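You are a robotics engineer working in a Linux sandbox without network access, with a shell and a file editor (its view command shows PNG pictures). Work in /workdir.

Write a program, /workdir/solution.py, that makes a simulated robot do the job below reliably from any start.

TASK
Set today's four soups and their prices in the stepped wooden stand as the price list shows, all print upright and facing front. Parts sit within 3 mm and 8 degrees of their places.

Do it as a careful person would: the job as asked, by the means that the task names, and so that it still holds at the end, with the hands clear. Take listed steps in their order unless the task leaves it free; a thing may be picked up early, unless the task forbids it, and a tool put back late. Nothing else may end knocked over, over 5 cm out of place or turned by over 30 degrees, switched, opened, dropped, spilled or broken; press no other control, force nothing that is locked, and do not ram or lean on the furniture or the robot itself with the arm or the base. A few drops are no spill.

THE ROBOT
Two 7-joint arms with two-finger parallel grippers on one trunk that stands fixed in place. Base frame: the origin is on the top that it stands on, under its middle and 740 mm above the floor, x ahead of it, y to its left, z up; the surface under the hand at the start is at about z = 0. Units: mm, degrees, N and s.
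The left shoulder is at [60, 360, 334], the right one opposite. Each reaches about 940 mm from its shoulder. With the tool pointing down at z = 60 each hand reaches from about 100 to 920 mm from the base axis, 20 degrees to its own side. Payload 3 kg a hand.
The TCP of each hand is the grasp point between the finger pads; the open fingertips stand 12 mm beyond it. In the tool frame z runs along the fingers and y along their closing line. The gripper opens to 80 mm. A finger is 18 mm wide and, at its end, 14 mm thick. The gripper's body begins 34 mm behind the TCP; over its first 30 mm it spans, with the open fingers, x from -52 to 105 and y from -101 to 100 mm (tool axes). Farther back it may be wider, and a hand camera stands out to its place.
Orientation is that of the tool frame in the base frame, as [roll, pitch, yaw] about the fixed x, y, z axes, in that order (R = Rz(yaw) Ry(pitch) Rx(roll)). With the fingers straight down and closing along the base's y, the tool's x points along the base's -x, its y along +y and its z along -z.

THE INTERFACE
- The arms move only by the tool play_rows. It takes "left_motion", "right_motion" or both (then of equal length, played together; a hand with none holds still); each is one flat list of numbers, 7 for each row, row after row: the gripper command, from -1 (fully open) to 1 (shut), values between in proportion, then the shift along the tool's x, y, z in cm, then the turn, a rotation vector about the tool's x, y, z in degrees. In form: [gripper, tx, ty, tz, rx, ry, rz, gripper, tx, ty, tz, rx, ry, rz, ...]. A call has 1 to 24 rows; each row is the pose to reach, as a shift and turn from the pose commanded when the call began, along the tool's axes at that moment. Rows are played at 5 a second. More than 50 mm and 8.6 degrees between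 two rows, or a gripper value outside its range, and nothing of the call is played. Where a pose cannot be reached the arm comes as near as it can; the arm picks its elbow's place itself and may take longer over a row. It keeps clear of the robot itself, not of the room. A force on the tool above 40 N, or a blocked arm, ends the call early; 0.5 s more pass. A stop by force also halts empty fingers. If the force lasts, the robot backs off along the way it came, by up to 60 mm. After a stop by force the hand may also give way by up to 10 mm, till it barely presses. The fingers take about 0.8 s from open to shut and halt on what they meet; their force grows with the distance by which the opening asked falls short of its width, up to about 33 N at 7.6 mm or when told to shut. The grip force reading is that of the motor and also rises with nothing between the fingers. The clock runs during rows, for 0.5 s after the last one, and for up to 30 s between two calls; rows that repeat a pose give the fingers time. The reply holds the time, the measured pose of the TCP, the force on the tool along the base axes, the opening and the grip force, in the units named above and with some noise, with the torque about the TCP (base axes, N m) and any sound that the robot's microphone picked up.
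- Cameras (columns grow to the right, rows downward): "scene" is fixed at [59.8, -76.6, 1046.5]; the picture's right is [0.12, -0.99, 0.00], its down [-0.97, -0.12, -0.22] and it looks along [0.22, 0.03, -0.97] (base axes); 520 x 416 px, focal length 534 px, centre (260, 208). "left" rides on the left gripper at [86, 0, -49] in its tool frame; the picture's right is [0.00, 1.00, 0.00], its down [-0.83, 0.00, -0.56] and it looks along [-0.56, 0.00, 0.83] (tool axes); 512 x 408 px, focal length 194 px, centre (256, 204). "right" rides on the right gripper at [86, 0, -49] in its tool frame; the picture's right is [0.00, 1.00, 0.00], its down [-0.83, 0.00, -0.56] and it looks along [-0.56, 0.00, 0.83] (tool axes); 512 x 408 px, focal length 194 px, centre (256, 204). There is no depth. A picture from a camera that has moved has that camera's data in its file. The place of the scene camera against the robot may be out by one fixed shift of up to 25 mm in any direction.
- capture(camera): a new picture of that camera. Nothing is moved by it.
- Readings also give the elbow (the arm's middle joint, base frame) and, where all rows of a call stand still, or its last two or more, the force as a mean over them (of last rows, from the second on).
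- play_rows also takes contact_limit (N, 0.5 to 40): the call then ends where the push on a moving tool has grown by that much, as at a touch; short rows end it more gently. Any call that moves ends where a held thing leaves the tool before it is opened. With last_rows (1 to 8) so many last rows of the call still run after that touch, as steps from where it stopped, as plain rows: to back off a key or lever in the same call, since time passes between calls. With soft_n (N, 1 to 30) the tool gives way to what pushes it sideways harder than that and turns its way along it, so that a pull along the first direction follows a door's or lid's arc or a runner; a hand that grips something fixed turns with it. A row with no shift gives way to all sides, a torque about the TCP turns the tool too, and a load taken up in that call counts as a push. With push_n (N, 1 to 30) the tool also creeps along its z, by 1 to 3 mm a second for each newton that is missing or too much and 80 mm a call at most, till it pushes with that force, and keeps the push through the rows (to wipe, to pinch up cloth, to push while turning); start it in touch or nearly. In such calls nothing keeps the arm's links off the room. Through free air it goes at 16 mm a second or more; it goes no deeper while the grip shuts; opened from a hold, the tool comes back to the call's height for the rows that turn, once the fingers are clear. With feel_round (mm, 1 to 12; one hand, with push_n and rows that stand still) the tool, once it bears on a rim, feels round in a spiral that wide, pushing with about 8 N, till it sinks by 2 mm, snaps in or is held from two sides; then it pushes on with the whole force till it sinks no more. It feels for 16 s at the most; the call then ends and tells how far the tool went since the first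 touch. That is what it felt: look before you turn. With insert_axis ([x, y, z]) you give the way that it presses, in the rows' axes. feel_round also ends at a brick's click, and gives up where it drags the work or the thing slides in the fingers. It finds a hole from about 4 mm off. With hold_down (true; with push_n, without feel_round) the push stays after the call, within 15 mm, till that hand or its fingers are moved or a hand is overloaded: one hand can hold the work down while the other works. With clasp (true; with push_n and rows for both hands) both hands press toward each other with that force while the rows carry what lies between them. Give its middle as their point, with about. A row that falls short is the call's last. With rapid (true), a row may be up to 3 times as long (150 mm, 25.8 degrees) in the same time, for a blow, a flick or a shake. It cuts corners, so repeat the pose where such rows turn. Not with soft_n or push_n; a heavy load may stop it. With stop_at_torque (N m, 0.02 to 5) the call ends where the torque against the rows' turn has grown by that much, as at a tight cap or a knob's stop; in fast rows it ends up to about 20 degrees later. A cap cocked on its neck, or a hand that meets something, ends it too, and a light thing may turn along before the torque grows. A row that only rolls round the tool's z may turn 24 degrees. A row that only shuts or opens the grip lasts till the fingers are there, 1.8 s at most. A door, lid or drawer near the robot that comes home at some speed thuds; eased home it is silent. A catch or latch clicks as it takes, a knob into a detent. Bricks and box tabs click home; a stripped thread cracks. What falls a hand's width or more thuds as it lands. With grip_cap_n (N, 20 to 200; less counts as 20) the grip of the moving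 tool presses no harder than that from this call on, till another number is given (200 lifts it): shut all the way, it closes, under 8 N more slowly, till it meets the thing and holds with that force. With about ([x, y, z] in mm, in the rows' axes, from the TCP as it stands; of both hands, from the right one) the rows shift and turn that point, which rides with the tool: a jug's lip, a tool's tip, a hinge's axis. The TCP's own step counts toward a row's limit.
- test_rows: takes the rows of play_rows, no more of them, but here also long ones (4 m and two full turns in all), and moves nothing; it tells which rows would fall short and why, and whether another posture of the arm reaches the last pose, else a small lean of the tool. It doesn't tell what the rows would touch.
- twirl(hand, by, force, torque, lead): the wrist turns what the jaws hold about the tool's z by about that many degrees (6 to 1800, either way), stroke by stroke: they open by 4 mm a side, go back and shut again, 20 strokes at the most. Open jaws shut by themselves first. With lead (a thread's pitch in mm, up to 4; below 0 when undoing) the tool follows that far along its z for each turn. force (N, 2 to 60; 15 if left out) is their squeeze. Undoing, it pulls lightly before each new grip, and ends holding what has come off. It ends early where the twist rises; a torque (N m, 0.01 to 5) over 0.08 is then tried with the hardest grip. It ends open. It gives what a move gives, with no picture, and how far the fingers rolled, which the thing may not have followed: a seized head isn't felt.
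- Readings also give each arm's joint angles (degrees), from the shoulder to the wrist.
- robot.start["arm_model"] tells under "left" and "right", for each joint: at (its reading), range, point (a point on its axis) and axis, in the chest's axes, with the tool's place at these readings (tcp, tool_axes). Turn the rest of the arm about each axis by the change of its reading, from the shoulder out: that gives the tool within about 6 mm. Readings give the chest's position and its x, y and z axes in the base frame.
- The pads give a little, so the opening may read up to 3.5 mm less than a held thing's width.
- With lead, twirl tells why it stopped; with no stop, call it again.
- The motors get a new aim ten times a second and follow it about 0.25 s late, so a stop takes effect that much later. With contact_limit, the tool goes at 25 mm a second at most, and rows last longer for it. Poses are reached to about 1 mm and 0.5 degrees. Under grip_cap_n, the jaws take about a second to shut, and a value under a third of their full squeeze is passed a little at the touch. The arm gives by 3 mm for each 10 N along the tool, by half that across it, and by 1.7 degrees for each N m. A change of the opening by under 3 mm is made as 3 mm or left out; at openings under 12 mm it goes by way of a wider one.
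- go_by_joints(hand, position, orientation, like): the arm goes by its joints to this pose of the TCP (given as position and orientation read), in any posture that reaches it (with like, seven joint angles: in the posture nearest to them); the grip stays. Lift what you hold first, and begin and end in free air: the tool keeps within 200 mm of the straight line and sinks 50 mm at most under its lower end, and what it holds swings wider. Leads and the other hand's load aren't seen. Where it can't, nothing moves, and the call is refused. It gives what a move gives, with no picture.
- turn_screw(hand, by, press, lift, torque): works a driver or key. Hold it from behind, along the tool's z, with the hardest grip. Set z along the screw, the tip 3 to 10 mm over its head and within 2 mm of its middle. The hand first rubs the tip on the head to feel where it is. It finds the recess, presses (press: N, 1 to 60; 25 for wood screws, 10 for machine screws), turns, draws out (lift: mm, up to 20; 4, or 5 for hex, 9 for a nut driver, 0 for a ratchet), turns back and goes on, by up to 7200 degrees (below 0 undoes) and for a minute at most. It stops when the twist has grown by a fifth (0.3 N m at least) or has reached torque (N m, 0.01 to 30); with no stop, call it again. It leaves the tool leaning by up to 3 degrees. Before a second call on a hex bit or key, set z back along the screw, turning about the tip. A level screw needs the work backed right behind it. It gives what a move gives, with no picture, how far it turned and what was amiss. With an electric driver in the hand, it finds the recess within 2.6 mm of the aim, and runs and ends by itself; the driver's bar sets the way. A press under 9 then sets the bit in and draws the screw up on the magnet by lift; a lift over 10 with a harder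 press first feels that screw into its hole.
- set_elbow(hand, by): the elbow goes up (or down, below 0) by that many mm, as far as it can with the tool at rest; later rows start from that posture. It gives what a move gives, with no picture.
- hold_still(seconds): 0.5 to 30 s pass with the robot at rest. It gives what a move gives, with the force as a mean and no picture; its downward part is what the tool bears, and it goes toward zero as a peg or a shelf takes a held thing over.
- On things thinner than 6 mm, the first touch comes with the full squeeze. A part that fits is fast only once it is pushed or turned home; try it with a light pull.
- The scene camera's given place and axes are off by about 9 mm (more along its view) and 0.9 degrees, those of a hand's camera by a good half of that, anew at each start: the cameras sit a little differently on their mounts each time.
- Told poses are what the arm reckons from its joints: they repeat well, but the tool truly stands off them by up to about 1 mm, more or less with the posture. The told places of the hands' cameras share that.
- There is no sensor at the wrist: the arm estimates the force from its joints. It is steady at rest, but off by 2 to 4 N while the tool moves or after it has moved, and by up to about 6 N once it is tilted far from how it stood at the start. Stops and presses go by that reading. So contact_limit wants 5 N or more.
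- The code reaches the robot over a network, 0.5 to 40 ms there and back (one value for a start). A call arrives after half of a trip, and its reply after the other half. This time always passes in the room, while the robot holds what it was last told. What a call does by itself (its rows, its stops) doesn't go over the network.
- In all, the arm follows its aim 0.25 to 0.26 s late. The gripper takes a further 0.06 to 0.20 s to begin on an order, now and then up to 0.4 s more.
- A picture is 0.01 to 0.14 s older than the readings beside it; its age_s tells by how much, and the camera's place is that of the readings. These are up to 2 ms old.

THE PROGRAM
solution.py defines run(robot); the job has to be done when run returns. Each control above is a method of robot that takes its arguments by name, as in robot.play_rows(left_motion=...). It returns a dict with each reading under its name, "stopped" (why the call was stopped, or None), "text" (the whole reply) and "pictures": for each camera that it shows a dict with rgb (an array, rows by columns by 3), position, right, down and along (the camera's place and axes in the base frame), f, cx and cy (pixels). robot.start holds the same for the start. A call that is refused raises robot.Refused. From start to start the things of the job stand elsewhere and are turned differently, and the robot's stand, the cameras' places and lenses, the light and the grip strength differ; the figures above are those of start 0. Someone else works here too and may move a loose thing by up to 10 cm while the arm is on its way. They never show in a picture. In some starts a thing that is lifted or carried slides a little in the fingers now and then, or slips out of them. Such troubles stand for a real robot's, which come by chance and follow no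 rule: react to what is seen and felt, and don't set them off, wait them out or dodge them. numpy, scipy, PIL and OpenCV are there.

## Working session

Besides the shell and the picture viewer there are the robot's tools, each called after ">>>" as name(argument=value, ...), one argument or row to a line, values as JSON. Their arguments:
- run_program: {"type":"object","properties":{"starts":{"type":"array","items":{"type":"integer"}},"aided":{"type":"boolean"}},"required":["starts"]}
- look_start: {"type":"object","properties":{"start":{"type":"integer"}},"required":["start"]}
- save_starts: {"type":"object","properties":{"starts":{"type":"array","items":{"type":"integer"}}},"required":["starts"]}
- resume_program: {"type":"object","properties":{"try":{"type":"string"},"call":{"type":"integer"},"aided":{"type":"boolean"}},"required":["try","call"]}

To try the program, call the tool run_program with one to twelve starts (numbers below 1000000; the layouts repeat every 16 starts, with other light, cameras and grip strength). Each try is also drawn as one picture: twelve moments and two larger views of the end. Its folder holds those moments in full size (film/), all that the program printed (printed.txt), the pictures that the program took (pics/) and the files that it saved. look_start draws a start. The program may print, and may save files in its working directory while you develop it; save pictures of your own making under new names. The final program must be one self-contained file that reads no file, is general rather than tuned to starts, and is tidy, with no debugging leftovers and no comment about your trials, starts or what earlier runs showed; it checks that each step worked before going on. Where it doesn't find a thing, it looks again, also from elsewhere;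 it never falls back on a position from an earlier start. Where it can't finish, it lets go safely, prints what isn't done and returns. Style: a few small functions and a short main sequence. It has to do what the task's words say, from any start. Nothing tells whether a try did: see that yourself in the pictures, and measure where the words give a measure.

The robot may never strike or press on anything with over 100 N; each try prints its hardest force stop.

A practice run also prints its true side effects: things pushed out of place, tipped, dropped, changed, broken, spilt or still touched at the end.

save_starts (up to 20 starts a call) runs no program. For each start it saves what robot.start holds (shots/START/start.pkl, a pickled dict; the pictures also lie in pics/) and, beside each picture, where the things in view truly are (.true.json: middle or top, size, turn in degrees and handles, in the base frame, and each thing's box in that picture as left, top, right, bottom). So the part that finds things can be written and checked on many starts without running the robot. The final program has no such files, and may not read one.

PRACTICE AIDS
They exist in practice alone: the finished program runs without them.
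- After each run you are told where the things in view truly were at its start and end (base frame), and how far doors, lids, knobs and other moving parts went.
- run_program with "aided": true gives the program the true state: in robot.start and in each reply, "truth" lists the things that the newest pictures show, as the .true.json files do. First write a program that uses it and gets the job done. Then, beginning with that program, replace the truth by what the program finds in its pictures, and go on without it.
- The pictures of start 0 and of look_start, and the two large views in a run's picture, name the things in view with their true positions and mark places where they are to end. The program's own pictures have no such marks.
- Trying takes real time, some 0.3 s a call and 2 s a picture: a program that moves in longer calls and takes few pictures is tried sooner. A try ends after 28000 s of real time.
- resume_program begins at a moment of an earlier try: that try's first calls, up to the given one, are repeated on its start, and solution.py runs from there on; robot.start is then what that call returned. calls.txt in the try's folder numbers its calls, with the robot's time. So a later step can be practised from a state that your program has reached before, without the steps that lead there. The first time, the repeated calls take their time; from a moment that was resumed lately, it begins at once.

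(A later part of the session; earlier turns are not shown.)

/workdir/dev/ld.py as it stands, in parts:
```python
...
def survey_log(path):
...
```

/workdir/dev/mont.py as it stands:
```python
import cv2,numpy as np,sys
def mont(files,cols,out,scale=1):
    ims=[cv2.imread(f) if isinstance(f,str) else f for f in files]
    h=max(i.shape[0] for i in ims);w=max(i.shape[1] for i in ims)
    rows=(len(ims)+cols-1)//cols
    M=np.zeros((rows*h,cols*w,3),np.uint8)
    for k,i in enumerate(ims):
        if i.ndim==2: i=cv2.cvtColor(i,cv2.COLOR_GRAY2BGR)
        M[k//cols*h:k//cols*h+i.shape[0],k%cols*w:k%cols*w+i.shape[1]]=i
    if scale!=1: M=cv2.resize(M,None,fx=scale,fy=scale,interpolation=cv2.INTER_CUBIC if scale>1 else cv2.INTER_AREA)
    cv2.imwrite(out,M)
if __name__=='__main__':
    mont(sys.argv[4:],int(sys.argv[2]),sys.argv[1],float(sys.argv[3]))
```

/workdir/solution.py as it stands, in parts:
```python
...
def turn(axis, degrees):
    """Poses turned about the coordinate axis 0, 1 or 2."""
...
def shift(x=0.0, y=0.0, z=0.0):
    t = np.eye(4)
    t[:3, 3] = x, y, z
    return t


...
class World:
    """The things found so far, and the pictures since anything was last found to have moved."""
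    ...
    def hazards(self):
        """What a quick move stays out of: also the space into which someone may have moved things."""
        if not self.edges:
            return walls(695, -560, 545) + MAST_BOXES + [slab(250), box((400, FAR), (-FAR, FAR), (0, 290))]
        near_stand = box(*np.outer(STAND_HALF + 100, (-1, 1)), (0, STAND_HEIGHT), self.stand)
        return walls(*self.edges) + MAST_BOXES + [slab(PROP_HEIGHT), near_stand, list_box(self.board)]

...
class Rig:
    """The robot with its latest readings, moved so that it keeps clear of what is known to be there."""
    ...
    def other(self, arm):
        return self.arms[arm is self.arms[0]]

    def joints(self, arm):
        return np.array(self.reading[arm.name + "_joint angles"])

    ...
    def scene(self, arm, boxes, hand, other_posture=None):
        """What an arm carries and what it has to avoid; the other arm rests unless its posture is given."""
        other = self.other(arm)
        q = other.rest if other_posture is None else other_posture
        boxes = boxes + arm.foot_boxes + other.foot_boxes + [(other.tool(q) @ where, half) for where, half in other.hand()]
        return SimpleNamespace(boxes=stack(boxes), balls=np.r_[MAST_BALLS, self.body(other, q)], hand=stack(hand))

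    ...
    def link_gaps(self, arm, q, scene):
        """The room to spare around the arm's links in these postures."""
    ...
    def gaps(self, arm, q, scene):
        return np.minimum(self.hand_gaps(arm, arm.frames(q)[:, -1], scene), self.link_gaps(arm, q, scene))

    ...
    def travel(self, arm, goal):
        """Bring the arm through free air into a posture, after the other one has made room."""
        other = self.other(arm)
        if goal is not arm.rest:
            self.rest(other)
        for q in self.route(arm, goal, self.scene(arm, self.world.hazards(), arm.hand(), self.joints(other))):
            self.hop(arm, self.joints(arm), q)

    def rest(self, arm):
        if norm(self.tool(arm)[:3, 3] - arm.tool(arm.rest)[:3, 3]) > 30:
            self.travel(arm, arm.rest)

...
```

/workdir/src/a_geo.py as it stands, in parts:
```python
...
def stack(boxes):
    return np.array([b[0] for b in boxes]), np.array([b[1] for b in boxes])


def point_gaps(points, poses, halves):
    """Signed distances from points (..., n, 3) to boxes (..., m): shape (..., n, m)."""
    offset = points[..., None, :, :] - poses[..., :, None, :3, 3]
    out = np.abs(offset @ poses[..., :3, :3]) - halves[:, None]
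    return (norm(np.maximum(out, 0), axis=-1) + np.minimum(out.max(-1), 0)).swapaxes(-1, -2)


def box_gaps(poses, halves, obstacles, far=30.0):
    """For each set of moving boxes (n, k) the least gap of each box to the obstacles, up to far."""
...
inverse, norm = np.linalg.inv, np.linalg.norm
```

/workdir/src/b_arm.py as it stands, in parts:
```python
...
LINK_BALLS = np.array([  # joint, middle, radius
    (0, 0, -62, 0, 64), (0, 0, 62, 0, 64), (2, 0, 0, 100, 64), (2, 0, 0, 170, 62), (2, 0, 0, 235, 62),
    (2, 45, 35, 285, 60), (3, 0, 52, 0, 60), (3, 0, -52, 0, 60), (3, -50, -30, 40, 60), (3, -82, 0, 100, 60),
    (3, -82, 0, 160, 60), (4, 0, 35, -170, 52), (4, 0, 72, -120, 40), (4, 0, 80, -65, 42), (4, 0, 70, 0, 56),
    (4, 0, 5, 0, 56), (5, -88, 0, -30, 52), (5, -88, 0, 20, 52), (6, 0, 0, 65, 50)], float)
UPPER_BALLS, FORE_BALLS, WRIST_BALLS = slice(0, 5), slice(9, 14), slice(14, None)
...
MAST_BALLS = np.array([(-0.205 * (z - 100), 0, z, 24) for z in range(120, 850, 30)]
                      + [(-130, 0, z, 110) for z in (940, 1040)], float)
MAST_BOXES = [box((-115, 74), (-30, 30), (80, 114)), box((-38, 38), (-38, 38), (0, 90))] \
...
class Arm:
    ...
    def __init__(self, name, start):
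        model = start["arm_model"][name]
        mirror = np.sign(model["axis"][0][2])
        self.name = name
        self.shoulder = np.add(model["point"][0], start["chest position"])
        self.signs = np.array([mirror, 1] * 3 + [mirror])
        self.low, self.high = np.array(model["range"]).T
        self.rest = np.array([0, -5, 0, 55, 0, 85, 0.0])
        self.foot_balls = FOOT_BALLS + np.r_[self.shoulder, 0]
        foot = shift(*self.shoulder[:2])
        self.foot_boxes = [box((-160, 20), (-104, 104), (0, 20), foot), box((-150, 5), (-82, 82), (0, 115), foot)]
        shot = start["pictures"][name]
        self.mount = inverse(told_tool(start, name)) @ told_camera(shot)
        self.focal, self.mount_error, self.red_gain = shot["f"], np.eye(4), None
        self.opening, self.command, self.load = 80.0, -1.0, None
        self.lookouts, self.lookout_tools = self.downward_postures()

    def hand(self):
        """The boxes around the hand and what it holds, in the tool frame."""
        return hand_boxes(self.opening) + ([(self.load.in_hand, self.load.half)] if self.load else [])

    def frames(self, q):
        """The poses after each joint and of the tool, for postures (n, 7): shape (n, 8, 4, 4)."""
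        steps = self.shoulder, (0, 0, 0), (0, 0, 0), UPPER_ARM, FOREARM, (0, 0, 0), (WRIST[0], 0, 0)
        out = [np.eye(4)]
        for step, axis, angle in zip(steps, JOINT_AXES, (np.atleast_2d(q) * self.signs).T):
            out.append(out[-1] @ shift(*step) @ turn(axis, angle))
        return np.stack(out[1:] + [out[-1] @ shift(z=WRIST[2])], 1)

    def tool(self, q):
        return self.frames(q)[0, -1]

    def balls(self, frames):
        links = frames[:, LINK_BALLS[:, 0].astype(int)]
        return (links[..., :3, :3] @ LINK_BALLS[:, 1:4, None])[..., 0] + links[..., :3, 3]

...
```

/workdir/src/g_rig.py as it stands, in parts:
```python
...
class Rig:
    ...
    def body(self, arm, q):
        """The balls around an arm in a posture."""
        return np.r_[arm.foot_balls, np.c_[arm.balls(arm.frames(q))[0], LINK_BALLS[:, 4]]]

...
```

>>> run_program(
  starts=[57,58,59,60,61,62,63,50],
  aided=true,
)

```text
start 57: the program ran to its end; ended at 393 s after 196 calls; force stops 0; side effects: none; picture: runs/013_start57/film.png
truly, at the start (base frame, mm): price stand middle [363.0, 207.0, 44.0], turned 90.0 degrees; clam chowder name bar middle [234.0, 542.0, 18.0], turned 41.0 degrees; number one block middle [499.0, 171.0, 18.0], turned -38.0 degrees; number nine block middle [359.0, -37.0, 18.0], turned 36.0 degrees; tomato basil name bar middle [210.0, 205.0, 18.0], turned -108.0 degrees; number eight block middle [256.0, -212.0, 18.0], turned 45.0 degrees; number four block middle [432.0, -37.0, 18.0], turned -44.0 degrees; tortilla name bar middle [527.0, 477.0, 18.0], turned 93.0 degrees; number one block middle [280.0, -5.0, 18.0], turned 144.0 degrees; number zero block middle [486.0, -25.0, 18.0], turned 120.0 degrees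; number four block middle [101.0, 78.0, 18.0], turned 163.0 degrees; black bean name bar middle [434.0, 539.0, 18.0], turned -38.0 degrees; number nine block middle [259.0, -171.0, 18.0], turned 14.0 degrees; number four block middle [74.0, -77.0, 18.0], turned -158.0 degrees; number nine block middle [193.0, 60.0, 18.0], turned 151.0 degrees; price list middle [635.0, 185.0, 133.0], turned -90.0 degrees
truly, at the end (base frame, mm): price stand middle [368.0, 172.0, 44.0], turned 91.0 degrees; clam chowder name bar middle [234.0, 542.0, 18.0], turned 41.0 degrees; number one block middle [499.0, 171.0, 18.0], turned -38.0 degrees; number nine block middle [359.0, -37.0, 18.0], turned 36.0 degrees; number nine block middle [155.0, 283.0, 18.0], turned 89.0 degrees; tomato basil name bar middle [210.0, 205.0, 18.0], turned -108.0 degrees; number eight block middle [256.0, -212.0, 18.0], turned 45.0 degrees; number four block middle [432.0, -37.0, 18.0], turned -44.0 degrees; number nine block middle [118.0, 203.0, 18.0], turned -20.0 degrees; tortilla name bar middle [527.0, 477.0, 18.0], turned 93.0 degrees; number one block middle [280.0, -5.0, 18.0], turned 144.0 degrees; number zero block middle [486.0, -25.0, 18.0], turned 120.0 degrees; number four block middle [101.0, 78.0, 18.0], turned 163.0 degrees; black bean name bar middle [434.0, 539.0, 18.0], turned -38.0 degrees; number nine block middle [259.0, -171.0, 18.0], turned 14.0 degrees; number four block middle [74.0, -77.0, 18.0], turned -158.0 degrees
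truly, parts that move: stapler arm turns from 0 (shut) to 9 (open) degrees: -0 at the start, -0 to -0 on the way, -0 at the end
NOWAY go_by_joints was refused: it found no way there; nothing moved [[-4, -5, 4, 55, 0, 85, 0], [77, 45, -7, 82, -6, 96, -137]]
pics 15 40 parts 21 edges [ 742. -424.  790.] clutter 35 sharp [0.59 0.69 0.8  0.83 0.88 0.89] cpu 101 t 393.4

start 58: the program ran to its end; ended at 210 s after 99 calls; force stops 0; side effects: none; picture: runs/013_start58/film.png
truly, at the start (base frame, mm): price stand middle [387.0, 25.0, 44.0], turned 94.0 degrees; clam chowder name bar middle [390.0, 320.0, 18.0], turned -93.0 degrees; number one block middle [400.0, -175.0, 18.0], turned -46.0 degrees; number two block middle [132.0, -183.0, 18.0], turned 34.0 degrees; number nine block middle [115.0, -94.0, 18.0], turned -94.0 degrees; number nine block middle [356.0, -221.0, 18.0], turned 80.0 degrees; tomato basil name bar middle [261.0, 269.0, 18.0], turned 123.0 degrees; number eight block middle [238.0, 1.0, 18.0], turned -132.0 degrees; number four block middle [464.0, -271.0, 18.0], turned -64.0 degrees; number nine block middle [514.0, -288.0, 18.0], turned 61.0 degrees; tortilla name bar middle [470.0, 336.0, 18.0], turned 98.0 degrees; number one block middle [95.0, 14.0, 18.0], turned -38.0 degrees; number zero block middle [192.0, -280.0, 18.0], turned -53.0 degrees; number nine block middle [498.0, -202.0, 18.0], turned 68.0 degrees; black bean name bar middle [104.0, 184.0, 18.0], turned -17.0 degrees; number nine block middle [388.0, -320.0, 18.0], turned 90.0 degrees
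truly, at the end (base frame, mm): price stand middle [387.0, 25.0, 44.0], turned 94.0 degrees; clam chowder name bar middle [390.0, 320.0, 18.0], turned -93.0 degrees; number one block middle [400.0, -175.0, 18.0], turned -46.0 degrees; number two block middle [132.0, -183.0, 18.0], turned 34.0 degrees; number nine block middle [115.0, -94.0, 18.0], turned -94.0 degrees; number nine block middle [356.0, -221.0, 18.0], turned 80.0 degrees; tomato basil name bar middle [261.0, 269.0, 18.0], turned 123.0 degrees; number eight block middle [238.0, 1.0, 18.0], turned -132.0 degrees; number four block middle [464.0, -271.0, 18.0], turned -64.0 degrees; number nine block middle [514.0, -288.0, 18.0], turned 61.0 degrees; tortilla name bar middle [470.0, 336.0, 18.0], turned 98.0 degrees; number one block middle [95.0, 14.0, 18.0], turned -38.0 degrees; number zero block middle [192.0, -280.0, 18.0], turned -53.0 degrees; number four block middle [254.0, -385.0, 18.0], turned 110.0 degrees; number nine block middle [498.0, -202.0, 18.0], turned 68.0 degrees; black bean name bar middle [104.0, 184.0, 18.0], turned -17.0 degrees
NOWAY go_by_joints was refused: it found no way there; nothing moved [[-6, -5, 5, 55, 1, 85, 0], [42, 17, -4, 72, -15, 78, 45]]
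NOWAY no free way for the right arm [[-6, -5, 5, 55, 1, 85, 0], [1, -5, -1, 55, 0, 85, 0]]
pics 14 25 parts 21 edges [ 742. -574.  642.] clutter 37 sharp [0. 0. 0. 0. 0. 0.] cpu 59 t 210.1

start 59: the program crashed; ended at 186 s after 91 calls; force stops 0; side effects: none; picture: runs/013_start59/film.png
truly, at the start (base frame, mm): price stand middle [309.0, 4.0, 44.0], turned 5.0 degrees; clam chowder name bar middle [420.0, 217.0, 18.0], turned -81.0 degrees; number one block middle [443.0, -152.0, 18.0], turned 83.0 degrees; number two block middle [273.0, -535.0, 18.0], turned -15.0 degrees; number nine block middle [414.0, -380.0, 18.0], turned -91.0 degrees; number nine block middle [506.0, -191.0, 18.0], turned -141.0 degrees; tomato basil name bar middle [107.0, 234.0, 18.0], turned -160.0 degrees; number eight block middle [400.0, -423.0, 18.0], turned -70.0 degrees; number four block middle [337.0, -251.0, 18.0], turned -162.0 degrees; number nine block middle [438.0, -331.0, 18.0], turned 73.0 degrees; tortilla name bar middle [215.0, 292.0, 18.0], turned 83.0 degrees; number one block middle [327.0, -158.0, 18.0], turned 140.0 degrees; number zero block middle [263.0, -246.0, 18.0], turned 92.0 degrees; number four block middle [383.0, -278.0, 18.0], turned -108.0 degrees; number nine block middle [210.0, -212.0, 18.0], turned -30.0 degrees; black bean name bar middle [298.0, 256.0, 18.0], turned -84.0 degrees
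truly, at the end (base frame, mm): price stand middle [309.0, 4.0, 44.0], turned 5.0 degrees; clam chowder name bar middle [420.0, 217.0, 18.0], turned -81.0 degrees; number one block middle [443.0, -152.0, 18.0], turned 83.0 degrees; number nine block middle [414.0, -380.0, 18.0], turned -91.0 degrees; number nine block middle [506.0, -191.0, 18.0], turned -141.0 degrees; number eight block middle [400.0, -423.0, 18.0], turned -70.0 degrees; number four block middle [337.0, -251.0, 18.0], turned -162.0 degrees; number nine block middle [438.0, -331.0, 18.0], turned 73.0 degrees; number one block middle [327.0, -158.0, 18.0], turned 140.0 degrees; number four block middle [383.0, -278.0, 18.0], turned -108.0 degrees; black bean name bar middle [298.0, 256.0, 18.0], turned -84.0 degrees; number nine block middle [90.0, -161.0, 18.0], turned -21.0 degrees; number four block middle [210.0, -395.0, 18.0], turned 52.0 degrees; number nine block middle [220.0, -460.0, 18.0], turned 158.0 degrees; number five block middle [291.0, -320.0, 18.0], turned -90.0 degrees; number seven block middle [346.0, -430.0, 18.0], turned -90.0 degrees
Traceback (most recent call last):
  File "solution.py", line 1116, in run
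    get_bearings(rig); n=len(shots); survey(rig)
                                     ~~~~~~^^^^^
  File "solution.py", line 1078, in survey
    read_parts(rig)
    ~~~~~~~~~~^^^^^
  File "solution.py", line 1057, in read_parts
    view = faces and rig.look(np.array([face[0] for face in faces]), gain([face[1] for face in faces], LEGIBLE * 1.1), 0.1)
                     ~~~~~~~~^^^^^^^^^^^^^^^^^^^^^^^^^^^^^^^^^^^^^^^^^^^^^^^^^^^^^^^^^^^^^^^^^^^^^^^^^^^^^^^^^^^^^^^^^^^^^^
  File "solution.py", line 979, in look
    self.travel(arm, q)
    ~~~~~~~~~~~^^^^^^^^
  File "solution.py", line 920, in travel
    self.rest(other)
    ~~~~~~~~~^^^^^^^
  File "solution.py", line 926, in rest
    self.travel(arm, arm.rest)
    ~~~~~~~~~~~^^^^^^^^^^^^^^^
  File "solution.py", line 922, in travel
    self.hop(arm, self.joints(arm), q)
    ~~~~~~~~^^^^^^^^^^^^^^^^^^^^^^^^^^
  File "solution.py", line 914, in hop
    raise Trouble(stopped)
<run_path>.Trouble: stopped (left hand): the arm was blocked (arm near the other arm); the commanded pose is now the measured one

start 60: the program ran to its end; ended at 350 s after 177 calls; force stops 0; side effects: none; picture: runs/013_start60/film.png
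truly, at the start (base frame, mm): price stand middle [341.0, 69.0, 44.0], turned -89.0 degrees; clam chowder name bar middle [480.0, 181.0, 18.0], turned -85.0 degrees; number one block middle [440.0, -252.0, 18.0], turned 155.0 degrees; number two block middle [68.0, -125.0, 18.0], turned 22.0 degrees; number nine block middle [401.0, -412.0, 18.0], turned -12.0 degrees; number nine block middle [374.0, -277.0, 18.0], turned -179.0 degrees; tomato basil name bar middle [138.0, 210.0, 18.0], turned 112.0 degrees; number eight block middle [287.0, -367.0, 18.0], turned -14.0 degrees; number four block middle [80.0, -25.0, 18.0], turned -43.0 degrees; number nine block middle [479.0, -80.0, 18.0], turned 92.0 degrees; tortilla name bar middle [565.0, 340.0, 18.0], turned -77.0 degrees; number one block middle [158.0, 70.0, 18.0], turned -179.0 degrees; number zero block middle [282.0, -160.0, 18.0], turned 113.0 degrees; number four block middle [137.0, -237.0, 18.0], turned 99.0 degrees; number nine block middle [407.0, -188.0, 18.0], turned 168.0 degrees; black bean name bar middle [224.0, 355.0, 18.0], turned -12.0 degrees
truly, at the end (base frame, mm): price stand middle [283.0, 32.0, 44.0], turned -92.0 degrees; clam chowder name bar middle [480.0, 181.0, 18.0], turned -85.0 degrees; number one block middle [440.0, -252.0, 18.0], turned 155.0 degrees; number two block middle [68.0, -125.0, 18.0], turned 22.0 degrees; number nine block middle [401.0, -412.0, 18.0], turned -12.0 degrees; number nine block middle [374.0, -277.0, 18.0], turned -179.0 degrees; tomato basil name bar middle [138.0, 210.0, 18.0], turned 112.0 degrees; number eight block middle [287.0, -367.0, 18.0], turned -14.0 degrees; number four block middle [80.0, -25.0, 18.0], turned -43.0 degrees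; number nine block middle [479.0, -80.0, 18.0], turned 92.0 degrees; tortilla name bar middle [565.0, 340.0, 18.0], turned -77.0 degrees; number one block middle [158.0, 70.0, 18.0], turned -179.0 degrees; number zero block middle [282.0, -160.0, 18.0], turned 113.0 degrees; number four block middle [137.0, -237.0, 18.0], turned 99.0 degrees; number nine block middle [407.0, -188.0, 18.0], turned 168.0 degrees; black bean name bar middle [224.0, 355.0, 18.0], turned -12.0 degrees
NOWAY go_by_joints was refused: it found no way there; nothing moved [[-12, -5, 10, 55, 2, 85, -1], [47, 18, -9, 71, -15, 78, 46]]
NOWAY go_by_joints was refused: it found no way there; nothing moved [[-12, -5, 11, 55, 2, 85, -1], [8, 15, 37, 135, -43, -7, 38]]
NOWAY go_by_joints was refused: it found no way there; nothing moved [[-1, -5, 1, 56, 0, 84, 0], [39, 18, -2, 71, -15, 78, 46]]
NOWAY go_by_joints was refused: it found no way there; nothing moved [[-4, -5, 3, 55, 1, 85, 0], [42, 18, -4, 71, -15, 78, 45]]
NOWAY go_by_joints was refused: it found no way there; nothing moved [[-4, -5, 3, 55, 1, 85, 0], [42, 18, -4, 71, -15, 78, 45]]
NOWAY go_by_joints was refused: it found no way there; nothing moved [[1, -5, -1, 55, 0, 85, 0], [32, -4, 14, 90, -3, 86, -69]]
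NOWAY no free way for the right arm [[1, -5, -1, 55, 0, 85, 0], [8, -5, -7, 55, -1, 85, 0]]
NOWAY no free way for the right arm [[1, -5, -1, 55, 0, 85, 0], [8, -5, -7, 55, -1, 85, 0]]
NOWAY go_by_joints was refused: it found no way there; nothing moved [[1, -5, -1, 55, 0, 85, 0], [129, -7, -53, 151, 2, 53, -29]]
NOWAY no free way for the right arm [[1, -5, -1, 55, 0, 85, 0], [12, -5, -11, 54, -2, 86, 1]]
pics 15 33 parts 21 edges [ 742. -574.  640.] clutter 36 sharp [0.   0.   0.45 0.49 0.67 0.74] cpu 87 t 350.2

start 61: the program ran to its end; ended at 415 s after 208 calls; force stops 0; side effects: none; picture: runs/013_start61/film.png
truly, at the start (base frame, mm): price stand middle [291.0, 179.0, 44.0], turned 94.0 degrees; clam chowder name bar middle [487.0, 500.0, 18.0], turned -127.0 degrees; number one block middle [143.0, 260.0, 18.0], turned -158.0 degrees; number two block middle [302.0, -47.0, 18.0], turned -32.0 degrees; number nine block middle [296.0, -132.0, 18.0], turned -129.0 degrees; number nine block middle [345.0, -102.0, 18.0], turned -70.0 degrees; tomato basil name bar middle [428.0, 367.0, 18.0], turned 92.0 degrees; number eight block middle [453.0, -14.0, 18.0], turned -80.0 degrees; number four block middle [409.0, -222.0, 18.0], turned 131.0 degrees; number nine block middle [-2.0, -113.0, 18.0], turned 171.0 degrees; tortilla name bar middle [211.0, 476.0, 18.0], turned -105.0 degrees; number one block middle [437.0, -61.0, 18.0], turned 27.0 degrees; number zero block middle [126.0, -32.0, 18.0], turned -92.0 degrees; number four block middle [438.0, 52.0, 18.0], turned -121.0 degrees; number nine block middle [207.0, -284.0, 18.0], turned 16.0 degrees; black bean name bar middle [371.0, 470.0, 18.0], turned 72.0 degrees
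truly, at the end (base frame, mm): price stand middle [291.0, 179.0, 44.0], turned 94.0 degrees; clam chowder name bar middle [487.0, 500.0, 18.0], turned -127.0 degrees; number one block middle [143.0, 260.0, 18.0], turned -158.0 degrees; number two block middle [302.0, -47.0, 18.0], turned -32.0 degrees; number nine block middle [296.0, -132.0, 18.0], turned -129.0 degrees; number nine block middle [345.0, -102.0, 18.0], turned -70.0 degrees; tomato basil name bar middle [428.0, 367.0, 18.0], turned 92.0 degrees; number eight block middle [453.0, -14.0, 18.0], turned -80.0 degrees; number four block middle [409.0, -222.0, 18.0], turned 131.0 degrees; number nine block middle [-2.0, -113.0, 18.0], turned 171.0 degrees; tortilla name bar middle [211.0, 476.0, 18.0], turned -105.0 degrees; number one block middle [437.0, -61.0, 18.0], turned 27.0 degrees; number zero block middle [126.0, -32.0, 18.0], turned -92.0 degrees; number four block middle [438.0, 52.0, 18.0], turned -121.0 degrees; number nine block middle [207.0, -284.0, 18.0], turned 16.0 degrees; black bean name bar middle [371.0, 470.0, 18.0], turned 72.0 degrees
NOWAY go_by_joints was refused: it found no way there; nothing moved [[68, 26, -9, 86, -16, 56, 62], [5, -5, -4, 55, 0, 85, 0]]
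NOWAY go_by_joints was refused: it found no way there; nothing moved [[2, -6, -2, 56, 0, 84, 0], [106, -27, -11, 125, -7, 69, -10]]
NOWAY go_by_joints was refused: it found no way there; nothing moved [[2, -6, -2, 56, 0, 84, 0], [88, 25, -17, 122, -37, 49, 90]]
NOWAY go_by_joints was refused: it found no way there; nothing moved [[-1, -5, 0, 55, 0, 85, 0], [56, 59, 19, 56, 31, 96, -161]]
NOWAY go_by_joints was refused: it found no way there; nothing moved [[0, -5, 0, 56, 0, 85, 0], [6, -6, -5, 56, -1, 84, 0]]
NOWAY go_by_joints was refused: it found no way there; nothing moved [[0, -5, 0, 56, 0, 85, 0], [18, -11, 0, 161, 16, 32, -22]]
NOWAY go_by_joints was refused: it found no way there; nothing moved [[5, -5, -5, 55, -1, 85, 0], [24, -22, 13, 125, 55, 34, -22]]
pics 15 42 parts 21 edges [ 692. -424.  792.] clutter 35 sharp [0.61 0.63 0.68 0.76 0.82 0.83] cpu 122 t 414.7

start 62: the program ran to its end; ended at 448 s after 221 calls; force stops 0; side effects: none; picture: runs/013_start62/film.png
truly, at the start (base frame, mm): price stand middle [315.0, -63.0, 44.0], turned -89.0 degrees; number one block middle [130.0, -453.0, 18.0], turned -107.0 degrees; number two block middle [370.0, -545.0, 18.0], turned 104.0 degrees; number nine block middle [461.0, -177.0, 18.0], turned 23.0 degrees; number nine block middle [450.0, 98.0, 18.0], turned 157.0 degrees; tomato basil name bar middle [392.0, 243.0, 18.0], turned 100.0 degrees; number eight block middle [494.0, -310.0, 18.0], turned -121.0 degrees; number four block middle [488.0, 51.0, 18.0], turned 13.0 degrees; tortilla name bar middle [510.0, 220.0, 18.0], turned -4.0 degrees; number one block middle [300.0, -531.0, 18.0], turned -175.0 degrees; number zero block middle [405.0, -353.0, 18.0],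 turned -136.0 degrees; number four block middle [241.0, -331.0, 18.0], turned -12.0 degrees; number nine block middle [479.0, -228.0, 18.0], turned -125.0 degrees; black bean name bar middle [244.0, 146.0, 18.0], turned -175.0 degrees; number nine block middle [322.0, -272.0, 18.0], turned -107.0 degrees; number four block middle [209.0, -260.0, 18.0], turned 151.0 degrees
truly, at the end (base frame, mm): price stand middle [315.0, -63.0, 44.0], turned -89.0 degrees; clam chowder name bar middle [83.0, 161.0, 18.0], turned -1.0 degrees; number one block middle [130.0, -453.0, 18.0], turned -107.0 degrees; number two block middle [370.0, -545.0, 18.0], turned 104.0 degrees; number nine block middle [461.0, -177.0, 18.0], turned 23.0 degrees; number nine block middle [450.0, 98.0, 18.0], turned 157.0 degrees; tomato basil name bar middle [392.0, 243.0, 18.0], turned 100.0 degrees; number eight block middle [494.0, -310.0, 18.0], turned -121.0 degrees; number four block middle [488.0, 51.0, 18.0], turned 13.0 degrees; tortilla name bar middle [510.0, 220.0, 18.0], turned -4.0 degrees; number one block middle [300.0, -531.0, 18.0], turned -175.0 degrees; number zero block middle [405.0, -353.0, 18.0], turned -136.0 degrees; number four block middle [241.0, -331.0, 18.0], turned -12.0 degrees; number nine block middle [479.0, -228.0, 18.0], turned -125.0 degrees; number nine block middle [322.0, -272.0, 18.0], turned -107.0 degrees; number four block middle [209.0, -260.0, 18.0], turned 151.0 degrees
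NOWAY go_by_joints was refused: it found no way there; nothing moved [[9, -5, -8, 55, -1, 85, 0], [3, -5, -2, 55, 0, 85, 0]]
NOWAY go_by_joints was refused: it found no way there; nothing moved [[10, -5, -8, 55, -1, 85, 0], [58, 19, -25, 110, 10, 42, -61]]
NOWAY go_by_joints was refused: it found no way there; nothing moved [[6, -4, -5, 54, -1, 86, 0], [8, -5, -7, 55, -1, 85, 0]]
NOWAY go_by_joints was refused: it found no way there; nothing moved [[4, -5, -4, 55, 0, 85, 0], [66, 46, 2, 88, 42, 13, -12]]
NOWAY go_by_joints was refused: it found no way there; nothing moved [[4, -5, -3, 54, 0, 85, 0], [36, 15, 2, 77, 9, 49, 17]]
NOWAY go_by_joints was refused: it found no way there; nothing moved [[6, -5, -5, 55, -1, 85, 0], [36, 14, 2, 77, 9, 48, 17]]
NOWAY go_by_joints was refused: it found no way there; nothing moved [[0, -5, 0, 55, 0, 85, 0], [37, 15, 1, 77, 9, 49, 17]]
NOWAY go_by_joints was refused: it found no way there; nothing moved [[2, -5, -2, 55, 0, 85, 0], [37, 14, 0, 77, 9, 49, 17]]
NOWAY go_by_joints was refused: it found no way there; nothing moved [[6, -5, -5, 55, -1, 85, 0], [36, 14, 2, 77, 9, 48, 17]]
NOWAY no free way for the right arm [[6, -5, -5, 55, 0, 85, 0], [2, -5, -2, 54, 0, 86, 0]]
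NOWAY go_by_joints was refused: it found no way there; nothing moved [[6, -5, -5, 55, -1, 85, 0], [38, 15, 0, 77, 9, 49, 17]]
NOWAY no free way for the right arm [[105, -16, 27, 162, -4, 76, -82], [0, -5, 0, 55, 0, 85, 0]]
NOWAY no free way for the right arm [[105, -16, 27, 162, -4, 76, -82], [0, -5, 0, 55, 0, 85, 0]]
NOWAY go_by_joints was refused: it found no way there; nothing moved [[-2, -5, 2, 55, 0, 85, 0], [37, 14, 1, 77, 9, 48, 17]]
NOWAY go_by_joints was refused: it found no way there; nothing moved [[-8, -5, 7, 55, 1, 85, -1], [36, 15, 2, 77, 9, 48, 17]]
pics 15 40 parts 21 edges [ 742. -674.  542.] clutter 37 sharp [0.   0.69 0.75 0.79 0.9  0.91] cpu 108 t 448.1

start 63: the program ran to its end; ended at 457 s after 229 calls; force stops 0; side effects: none; picture: runs/013_start63/film.png
truly, at the start (base frame, mm): price stand middle [346.0, 141.0, 44.0], turned -90.0 degrees; clam chowder name bar middle [479.0, 263.0, 18.0], turned -93.0 degrees; number one block middle [507.0, 17.0, 18.0], turned -98.0 degrees; number two block middle [358.0, -138.0, 18.0], turned 28.0 degrees; number nine block middle [352.0, -47.0, 18.0], turned -94.0 degrees; number nine block middle [527.0, -165.0, 18.0], turned -40.0 degrees; tomato basil name bar middle [226.0, 383.0, 18.0], turned -104.0 degrees; number eight block middle [198.0, 58.0, 18.0], turned 166.0 degrees; number four block middle [487.0, -117.0, 18.0], turned 143.0 degrees; number nine block middle [167.0, -177.0, 18.0], turned 79.0 degrees; tortilla name bar middle [390.0, 456.0, 18.0], turned -109.0 degrees; number one block middle [432.0, -309.0, 18.0], turned 81.0 degrees; number zero block middle [141.0, -7.0, 18.0], turned -72.0 degrees; number four block middle [308.0, -242.0, 18.0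], turned 32.0 degrees; number nine block middle [188.0, 11.0, 18.0], turned 74.0 degrees; black bean name bar middle [122.0, 224.0, 18.0], turned -136.0 degrees
truly, at the end (base frame, mm): price stand middle [346.0, 141.0, 44.0], turned -90.0 degrees; clam chowder name bar middle [479.0, 263.0, 18.0], turned -93.0 degrees; number one block middle [507.0, 17.0, 18.0], turned -98.0 degrees; number two block middle [358.0, -138.0, 18.0], turned 28.0 degrees; number nine block middle [352.0, -47.0, 18.0], turned -94.0 degrees; number nine block middle [527.0, -165.0, 18.0], turned -40.0 degrees; tomato basil name bar middle [226.0, 383.0, 18.0], turned -104.0 degrees; number eight block middle [198.0, 58.0, 18.0], turned 166.0 degrees; number four block middle [487.0, -117.0, 18.0], turned 143.0 degrees; number nine block middle [167.0, -177.0, 18.0], turned 79.0 degrees; tortilla name bar middle [390.0, 456.0, 18.0], turned -109.0 degrees; number one block middle [432.0, -309.0, 18.0], turned 81.0 degrees; number zero block middle [141.0, -7.0, 18.0], turned -72.0 degrees; number four block middle [308.0, -242.0, 18.0], turned 32.0 degrees; number nine block middle [188.0, 11.0, 18.0], turned 74.0 degrees; black bean name bar middle [122.0, 224.0, 18.0], turned -136.0 degrees
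NOWAY go_by_joints was refused: it found no way there; nothing moved [[11, -5, -10, 55, -2, 85, 1], [100, -7, -10, 135, -12, 51, -140]]
NOWAY go_by_joints was refused: it found no way there; nothing moved [[11, -5, -10, 55, -2, 85, 1], [42, -4, -16, 145, 7, 52, -120]]
NOWAY go_by_joints was refused: it found no way there; nothing moved [[-4, -5, 3, 54, 0, 86, 0], [100, -7, -10, 135, -12, 51, -140]]
NOWAY no free way for the left arm [[7, -5, -6, 55, -1, 85, 1], [3, -5, -2, 55, 0, 85, 0]]
NOWAY no free way for the left arm [[7, -5, -6, 55, -1, 85, 0], [113, -13, 25, 163, -12, 63, 51]]
NOWAY go_by_joints was refused: it found no way there; nothing moved [[7, -5, -6, 55, -1, 85, 0], [99, -50, 33, 136, 4, 69, -66]]
pics 15 48 parts 21 edges [ 740. -478.  740.] clutter 37 sharp [0.   0.   0.47 0.68 0.7  0.89] cpu 123 t 456.9

start 50: the program ran to its end; ended at 497 s after 272 calls; force stops 0; side effects: none; picture: runs/013_start50/film.png
truly, at the start (base frame, mm): price stand middle [358.0, -42.0, 44.0], turned -91.0 degrees; clam chowder name bar middle [279.0, 304.0, 18.0], turned -96.0 degrees; number one block middle [271.0, -434.0, 18.0], turned 99.0 degrees; number two block middle [173.0, -178.0, 18.0], turned 84.0 degrees; number nine block middle [219.0, -169.0, 18.0], turned -31.0 degrees; number nine block middle [294.0, -502.0, 18.0], turned 148.0 degrees; tomato basil name bar middle [118.0, -31.0, 18.0], turned -179.0 degrees; number four block middle [486.0, -532.0, 18.0], turned 113.0 degrees; number nine block middle [145.0, -462.0, 18.0], turned 166.0 degrees; tortilla name bar middle [401.0, 231.0, 18.0], turned -100.0 degrees; number one block middle [388.0, -313.0, 18.0], turned -125.0 degrees; number zero block middle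 [521.0, -328.0, 18.0], turned 137.0 degrees; number four block middle [151.0, -235.0, 18.0], turned -166.0 degrees; number nine block middle [189.0, -112.0, 18.0], turned 142.0 degrees; black bean name bar middle [161.0, 85.0, 18.0], turned 32.0 degrees; number nine block middle [146.0, 11.0, 18.0], turned -14.0 degrees
truly, at the end (base frame, mm): price stand middle [358.0, -42.0, 44.0], turned -91.0 degrees; clam chowder name bar middle [279.0, 304.0, 18.0], turned -96.0 degrees; number one block middle [271.0, -434.0, 18.0], turned 99.0 degrees; number two block middle [173.0, -178.0, 18.0], turned 84.0 degrees; number nine block middle [219.0, -169.0, 18.0], turned -31.0 degrees; number nine block middle [294.0, -502.0, 18.0], turned 148.0 degrees; tomato basil name bar middle [118.0, -31.0, 18.0], turned -179.0 degrees; number eight block middle [85.0, -166.0, 18.0], turned 65.0 degrees; number four block middle [486.0, -532.0, 18.0], turned 113.0 degrees; number nine block middle [145.0, -462.0, 18.0], turned 166.0 degrees; tortilla name bar middle [401.0, 231.0, 18.0], turned -100.0 degrees; number one block middle [388.0, -313.0, 18.0], turned -125.0 degrees; number zero block middle [521.0, -328.0, 18.0], turned 137.0 degrees; number four block middle [151.0, -235.0, 18.0], turned -166.0 degrees; number nine block middle [189.0, -112.0, 18.0], turned 142.0 degrees; black bean name bar middle [161.0, 85.0, 18.0], turned 32.0 degrees
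nd no way there; nothing moved [[-9, -5, 7, 56, 1, 85, 0], [54, 2, -9, 101, 12, 51, -61]]
NOWAY go_by_joints was refused: it found no way there; nothing moved [[3, -5, -3, 56, 0, 84, 0], [55, 2, -10, 102, 12, 51, -61]]
NOWAY go_by_joints was refused: it found no way there; nothing moved [[2, -5, -1, 55, 0, 85, 0], [55, 2, -10, 102, 12, 51, -61]]
NOWAY go_by_joints was refused: it found no way there; nothing moved [[3, -5, -3, 55, 0, 85, 0], [53, 2, -9, 102, 12, 51, -61]]
NOWAY go_by_joints was refused: it found no way there; nothing moved [[-1, -5, 1, 55, 0, 85, 0], [57, 37, 3, 49, 26, 47, -42]]
NOWAY go_by_joints was refused: it found no way there; nothing moved [[3, -5, -3, 55, 0, 85, 0], [56, 38, 4, 48, 25, 48, -41]]
NOWAY go_by_joints was refused: it found no way there; nothing moved [[3, -5, -3, 55, 0, 85, 0], [37, 36, 12, 91, 28, 65, -90]]
NOWAY go_by_joints was refused: it found no way there; nothing moved [[2, -6, -2, 56, 0, 84, 0], [58, 38, 2, 48, 25, 48, -40]]
NOWAY go_by_joints was refused: it found no way there; nothing moved [[1, -5, -1, 55, 0, 85, 0], [57, 38, 3, 49, 26, 48, -41]]
NOWAY go_by_joints was refused: it found no way there; nothing moved [[1, -5, -1, 55, 0, 85, 0], [56, 38, 4, 48, 24, 48, -41]]
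NOWAY go_by_joints was refused: it found no way there; nothing moved [[-6, -5, 5, 55, 1, 85, 0], [55, 38, 6, 48, 23, 48, -40]]
NOWAY go_by_joints was refused: it found no way there; nothing moved [[-6, -5, 5, 55, 0, 85, 0], [58, 38, 1, 48, 26, 48, -41]]
NOWAY go_by_joints was refused: it found no way there; nothing moved [[27, 11, 12, 81, -7, 75, -25], [4, -5, -4, 55, -1, 85, 0]]
NOWAY go_by_joints was refused: it found no way there; nothing moved [[3, -5, -3, 55, 0, 85, 0], [56, 38, 5, 47, 24, 48, -40]]
NOWAY go_by_joints was refused: it found no way there; nothing moved [[32, 10, 7, 82, -8, 74, -25], [2, -5, -2, 55, -1, 85, 0]]
NOWAY go_by_joints was refused: it found no way there; nothing moved [[5, -5, -4, 55, -1, 85, 0], [57, 38, 2, 49, 26, 48, -41]]
NOWAY go_by_joints was refused: it found no way there; nothing moved [[33, 11, 6, 81, -8, 75, -24], [4, -5, -4, 56, -1, 85, 0]]
NOWAY go_by_joints was refused: it found no way there; nothing moved [[12, -6, -10, 56, -2, 85, 1], [57, 38, 3, 49, 26, 48, -41]]
NOWAY go_by_joints was refused: it found no way there; nothing moved [[36, 10, 4, 82, -8, 74, -24], [2, -5, -2, 55, 0, 85, 0]]
pics 14 41 parts 21 edges [ 740. -674.  542.] clutter 37 sharp [0.5  0.63 0.68 0.69 0.72 0.79] cpu 76 t 497.1
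```

```bash
cd /workdir
cat > dev/hook_margin.py <<'E'

import pickle
def run(robot):
    world=World(); rig=Rig(robot,world); world.edges=(692,-428,792); world.stand=shift(337,201)@turn(2,-90); world.board=shift(480,200)@turn(2,-90)@turn(0,60)
    rows=[float(value) for k in range(1, 5) for value in (-1, 2 * k, 0, -4 * k, 0, 0, 0)]
    rig.call("play_rows", left_motion=rows, right_motion=rows)
    log=[]; oc=rig.call; rnd=np.random.default_rng(1)
    def call(control,**a):
        arm=[x for x in rig.arms if x.name==a.get('hand')]
        if not arm: return oc(control,**a)
        arm=arm[0]; e=dict(arm=arm.name,a=rig.joints(arm),b=np.array(a['like']),o=rig.joints(rig.other(arm)),t0=rig.reading['time']); log.append(e)
        try: e['res']=oc(control,**a); e['end']=rig.joints(arm); e['t1']=rig.reading['time']; return e['res']
        except NoWay as x: e['res']=str(x); raise
    rig.call=call
    try:
      for arm in rig.arms:
        sc=rig.scene(arm,world.hazards(),arm.hand()); idx=rnd.permutation(len(arm.lookouts))[:3000]; q=arm.lookouts[idx]
        g=rig.gaps(arm,q,sc); own=rig.gaps(arm,q,rig.scene(arm,MAST_BOXES,arm.hand())); 
        own=np.minimum(rig.link_gaps(arm,q,rig.scene(arm,MAST_BOXES,arm.hand())),np.where(own<29,own,99))
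        tight=q[(g>14)&(own<45)][:70]; loose=q[(g>14)&(own>=45)&(q[:,0]>40)][:30]; Q=np.r_[tight,loose]; rnd.shuffle(Q)
        for k,q in enumerate(Q):
            try:
                rig.travel(arm,q)
                if k%4==3: rig.rest(arm)
            except NoWay as e: pass
            except Trouble as e: print(e)
    finally:
        pickle.dump(log,open('log.pkl','wb')); print(len(log),sum(e['res'] is not None for e in log))
E
sed -i 's/self.rest = np.array(\[0, -5, 0, 55, 0, 85, 0.0\])/self.rest = np.array([0, -38, 0, 62, 0, 100, 0.0])/' src/b_arm.py
cd dev; python3 - <<'E'
from ld import *
d,rig,w=survey_log('/workdir/runs/008_start50'); a=rig.arms[1]
print(a.frames(a.rest)[0,:,:3,3].round()); print(a.tool(a.rest).round(2), rig.link_gaps(a,a.rest[None],rig.scene(a,w.hazards(),a.hand())),rig.gaps(a,a.rest[None],rig.scene(a,w.hazards(),a.hand())), a.low,a.high)
E
cd ..; cat src/*.py dev/hook_margin.py > solution.py
```

```text
[[  60.  360.  334.]
 [  60.  360.  334.]
 [  60.  360.  334.]
 [ -70.  360.  634.]
 [  11.  360. 1018.]
 [  11.  360. 1018.]
 [  60.  360. 1091.]
 [ 232.  360.  975.]]
[[ -0.56   0.     0.83 232.  ]
 [  0.     1.     0.   360.1 ]
 [ -0.83   0.    -0.56 975.36]
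 [  0.     0.     0.     1.  ]] [40.9] [30.] [-164.  -99. -164.    6. -164.  -33. -209.] [164.  99. 164. 174. 164. 179. 119.]
```

>>> run_program(
  starts=[54],
  aided=true,
)

```text
start 54: the program ran to its end; ended at 1032 s after 399 calls; force stops 0; side effects: none; picture: runs/014_start54/film.png
truly, at the start (base frame, mm): price stand middle [337.0, 201.0, 44.0], turned -90.0 degrees; clam chowder name bar middle [411.0, 492.0, 18.0], turned 85.0 degrees; number one block middle [116.0, -26.0, 18.0], turned 153.0 degrees; number two block middle [110.0, 94.0, 18.0], turned 3.0 degrees; number nine block middle [438.0, -24.0, 18.0], turned -145.0 degrees; tomato basil name bar middle [148.0, 187.0, 18.0], turned -84.0 degrees; number eight block middle [356.0, -59.0, 18.0], turned -148.0 degrees; number four block middle [423.0, -88.0, 18.0], turned -43.0 degrees; number nine block middle [71.0, 164.0, 18.0], turned 78.0 degrees; tortilla name bar middle [305.0, 583.0, 18.0], turned 171.0 degrees; number one block middle [393.0, 7.0, 18.0], turned -29.0 degrees; number zero block middle [203.0, -103.0, 18.0], turned 176.0 degrees; number four block middle [239.0, -263.0, 18.0], turned -9.0 degrees; number nine block middle [179.0, -158.0, 18.0], turned -41.0 degrees; black bean name bar middle [185.0, 513.0, 18.0], turned 74.0 degrees; number nine block middle [307.0, -84.0, 18.0], turned -168.0 degrees
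truly, at the end (base frame, mm): price stand middle [337.0, 201.0, 44.0], turned -90.0 degrees; clam chowder name bar middle [411.0, 492.0, 18.0], turned 85.0 degrees; number one block middle [116.0, -26.0, 18.0], turned 153.0 degrees; number two block middle [110.0, 94.0, 18.0], turned 3.0 degrees; number nine block middle [438.0, -24.0, 18.0], turned -145.0 degrees; tomato basil name bar middle [148.0, 187.0, 18.0], turned -84.0 degrees; number eight block middle [356.0, -59.0, 18.0], turned -148.0 degrees; number four block middle [423.0, -88.0, 18.0], turned -43.0 degrees; number nine block middle [71.0, 164.0, 18.0], turned 78.0 degrees; tortilla name bar middle [305.0, 583.0, 18.0], turned 171.0 degrees; number one block middle [393.0, 7.0, 18.0], turned -29.0 degrees; number zero block middle [203.0, -103.0, 18.0], turned 176.0 degrees; number nine block middle [179.0, -158.0, 18.0], turned -41.0 degrees; black bean name bar middle [185.0, 513.0, 18.0], turned 74.0 degrees; number nine block middle [307.0, -84.0, 18.0], turned -168.0 degrees; number four block middle [76.0, -79.0, 18.0], turned 161.0 degrees
398 9
```

```bash
cd /workdir/dev && cat > t27.py <<'E'
from ld import *
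d,rig,w=survey_log('/workdir/runs/008_start54'); L=pickle.load(open('/workdir/runs/014_start54/log.pkl','rb')); A={a.name:a for a in rig.arms}
names='Lmast Lmastbox Lother Lfoot wr-up h-up h-fore Hmast Hmastbox Hfoot Hother'.split()
def cats(e):
    arm=A[e['arm']]; o=rig.other(arm); q=np.linspace(e['a'],e['b'],21)[1:]; fr=arm.frames(q); mid=arm.balls(fr); r=LINK_BALLS[:,4]
    tb=lambda mine,B:(norm(mid[:,mine,None]-B[...,:3],axis=-1)-r[mine,None]-B[...,3]).min()
    H=stack(arm.hand()); P=fr[:,-1:]@H[0]; ob=rig.body(o,e['o'])
    th=lambda mine:(point_gaps(mid[:,mine],P,H[1])-r[mine,None]).min()
    hb=lambda B:(point_gaps(B[:,:3],P,H[1])-B[:,3:]).min()
    up=(norm(mid[:,WRIST_BALLS,None]-mid[:,None,UPPER_BALLS],axis=-1)-r[WRIST_BALLS,None]-r[UPPER_BALLS]).min()
    return np.array([tb(slice(None),MAST_BALLS),(point_gaps(mid,*stack(MAST_BOXES))-r[:,None]).min(),tb(slice(None),ob),tb(slice(11,None),arm.foot_balls),up,th(UPPER_BALLS),th(FORE_BALLS),hb(MAST_BALLS),box_gaps(P,H[1],stack(MAST_BOXES),200.).min(),hb(arm.foot_balls),hb(ob)])
C=np.array([cats(e) for e in L]); bad=np.array([e['res'] is not None for e in L]); print(names)
print('ok min ',C[~bad].min(0).round()); print('ok 2%  ',np.percentile(C[~bad],2,axis=0).round())
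for e,c in zip(L,C):
    if e['res']: print(e['arm'][0],e['res'][27:50],e['a'].round().astype(int),e['b'].round().astype(int),c.round().astype(int))
dt=np.array([(e['t1']-e['t0'],np.abs(e['b']-e['a']).max()) for e in L if 't1' in e]); r=dt[:,0]-np.polyval(np.polyfit(dt[:,1],dt[:,0],1),dt[:,1]); print(np.polyfit(dt[:,1],dt[:,0],1),np.percentile(r,[1,50,90,99,100]))
E
python3 t27.py | cut -c1-200
```

```text
['Lmast', 'Lmastbox', 'Lother', 'Lfoot', 'wr-up', 'h-up', 'h-fore', 'Hmast', 'Hmastbox', 'Hfoot', 'Hother']
ok min  [ -5. 121.  25. 143.  76.  30.   4. -10.  24.  52.  12.]
ok 2%   [ 29. 137.  37. 165. 131.  40.  11.  16.  51.  80.  16.]
r t found no way there; n [110  -8 -21 121  32  84  61] [ 83   1  -2 126 -11  31 -49] [ 54 305  70 325 323 314  59  38 200 340  12]
r t found no way there; n [  77   -3    9  105  -20   71 -133] [ 109   -1  -24  126  -45   63 -164] [ 52 292  69 306 296 369  78 112 175 393  17]
r t found no way there; n [ 86  12  -9  93  -8  55 -76] [110  -4 -31 118  44  63  86] [117 318 102 386 345 371  50 136 200 418  15]
l t found no way there; n [ 63  44  -8  38 -29 106  16] [ 79  52  -2  78  28  36 -84] [ 70 257  44 401 380 390  39 324 200 571  19]
l t found no way there; n [  41  -21  -15  155    4   54 -164] [ 119  -13  -23  155   42   15 -176] [ 26 199 140 177 133 210  59  21  87 240  64]
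l t found no way there; n [ 42  14   4 131 -31  35 -88] [ 99   3 -12 146  -3  30  27] [ 56 145  86 257 240 290  63  19  62 287  46]
l t found no way there; n [ 79 -10  -1 102 -27  86 -44] [102  -1   1 112 -38  83 -19] [ 32 324  22 400 353 378  74  47 200 404  24]
l t found no way there; n [ 70   6  -6  93   8 115  78] [ 94  47 -24  59 -14  43  53] [ 37 308  73 426 375 324  33 243 200 406  23]
l t found no way there; n [  79  -20   10  153   17   12 -133] [  85  -10    7  156   27   -1 -143] [ 43 211 137 189 175 253  68  67 125 256  38]
[0.02 1.2 ] [-0.46 -0.11  0.53  1.2   1.97]
```

```bash
cd /workdir/dev && cat >> t27.py <<'E'
print()
ok=[(e,c) for e,c in zip(L,C) if 't1' in e]
def feat(e):
    arm=A[e['arm']]; P=arm.frames(np.linspace(e['a'],e['end'],21))[:,-1,:3,3]; s=norm(np.diff(P,axis=0),axis=1)
    return np.abs(e['end']-e['a']).max(), s.sum(), s.max()*20
F=np.array([feat(e) for e,c in ok]); T=np.array([e['t1']-e['t0'] for e,c in ok])
from scipy.optimize import least_squares
f=lambda p:p[0]+np.maximum(F[:,0]*p[1],F[:,1]*p[2])
p=least_squares(lambda p:f(p)-T,[1,.02,.003],loss='soft_l1',f_scale=.1).x; r=T-f(p); print(p*[1,1000,1000],np.percentile(r,[1,10,50,90,99,100]))
for i in np.argsort(-r)[:8]: print(r[i].round(1),F[i].round(),ok[i][0]['a'].round().astype(int),ok[i][0]['b'].round().astype(int),ok[i][1].round().astype(int))
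E
python3 t27.py | tail -9 | cut -c1-200
```

```text
[ 0.99 22.    2.21] [-0.57 -0.25 -0.01  0.59  1.19  2.13]
2.1 [ 44. 267. 302.] [ 71  47 -24  88 -38   3 -26] [ 73   4 -17 116 -22  48 -15] [147 285 206 350 340 413  60 329 200 447 215]
2.0 [ 31. 365. 394.] [  0 -38   0  61   0 100   0] [ 31 -17  -6  76   9  76   9] [220 283 468 474 386 387  55 231 200 587 487]
1.6 [ 61. 433. 454.] [ -2 -38   0  62   1 100  -1] [ 18 -46 -11 123 -15  95 -55] [217 283 468 371 332 266  58 237 200 330 511]
1.3 [ 86. 328. 380.] [ 30 -29 -25 138  18 114 -44] [ 100  -44  -22  119    1   97 -129] [176 291 363 298 246 155  26 181 200 210 279]
1.2 [ 63. 696. 702.] [ 28 -18   0 124   0  74  28] [  0 -38   0  62   0 100   0] [215 283 264 362 336 328  42 222 200 362 212]
1.0 [ 94. 686. 735.] [  0 -38   0  62   0 100   0] [ 71 -54  13 156 -13 122  -8] [ 95 283 313 185 139  36  30 104 200  72 330]
1.0 [ 86. 359. 549.] [ 84 -20  -3 152  19  39 -95] [  -3  -45    2  163   39  105 -123] [ 68 254 182 179 142  43  49  99 142  89 110]
1.0 [ 43. 459. 501.] [ 128  -46   -6  130    0  109 -181] [ 143  -50   11   87   26  109 -193] [ 34 294 323 348 316 230  31  33 200 282 274]
```

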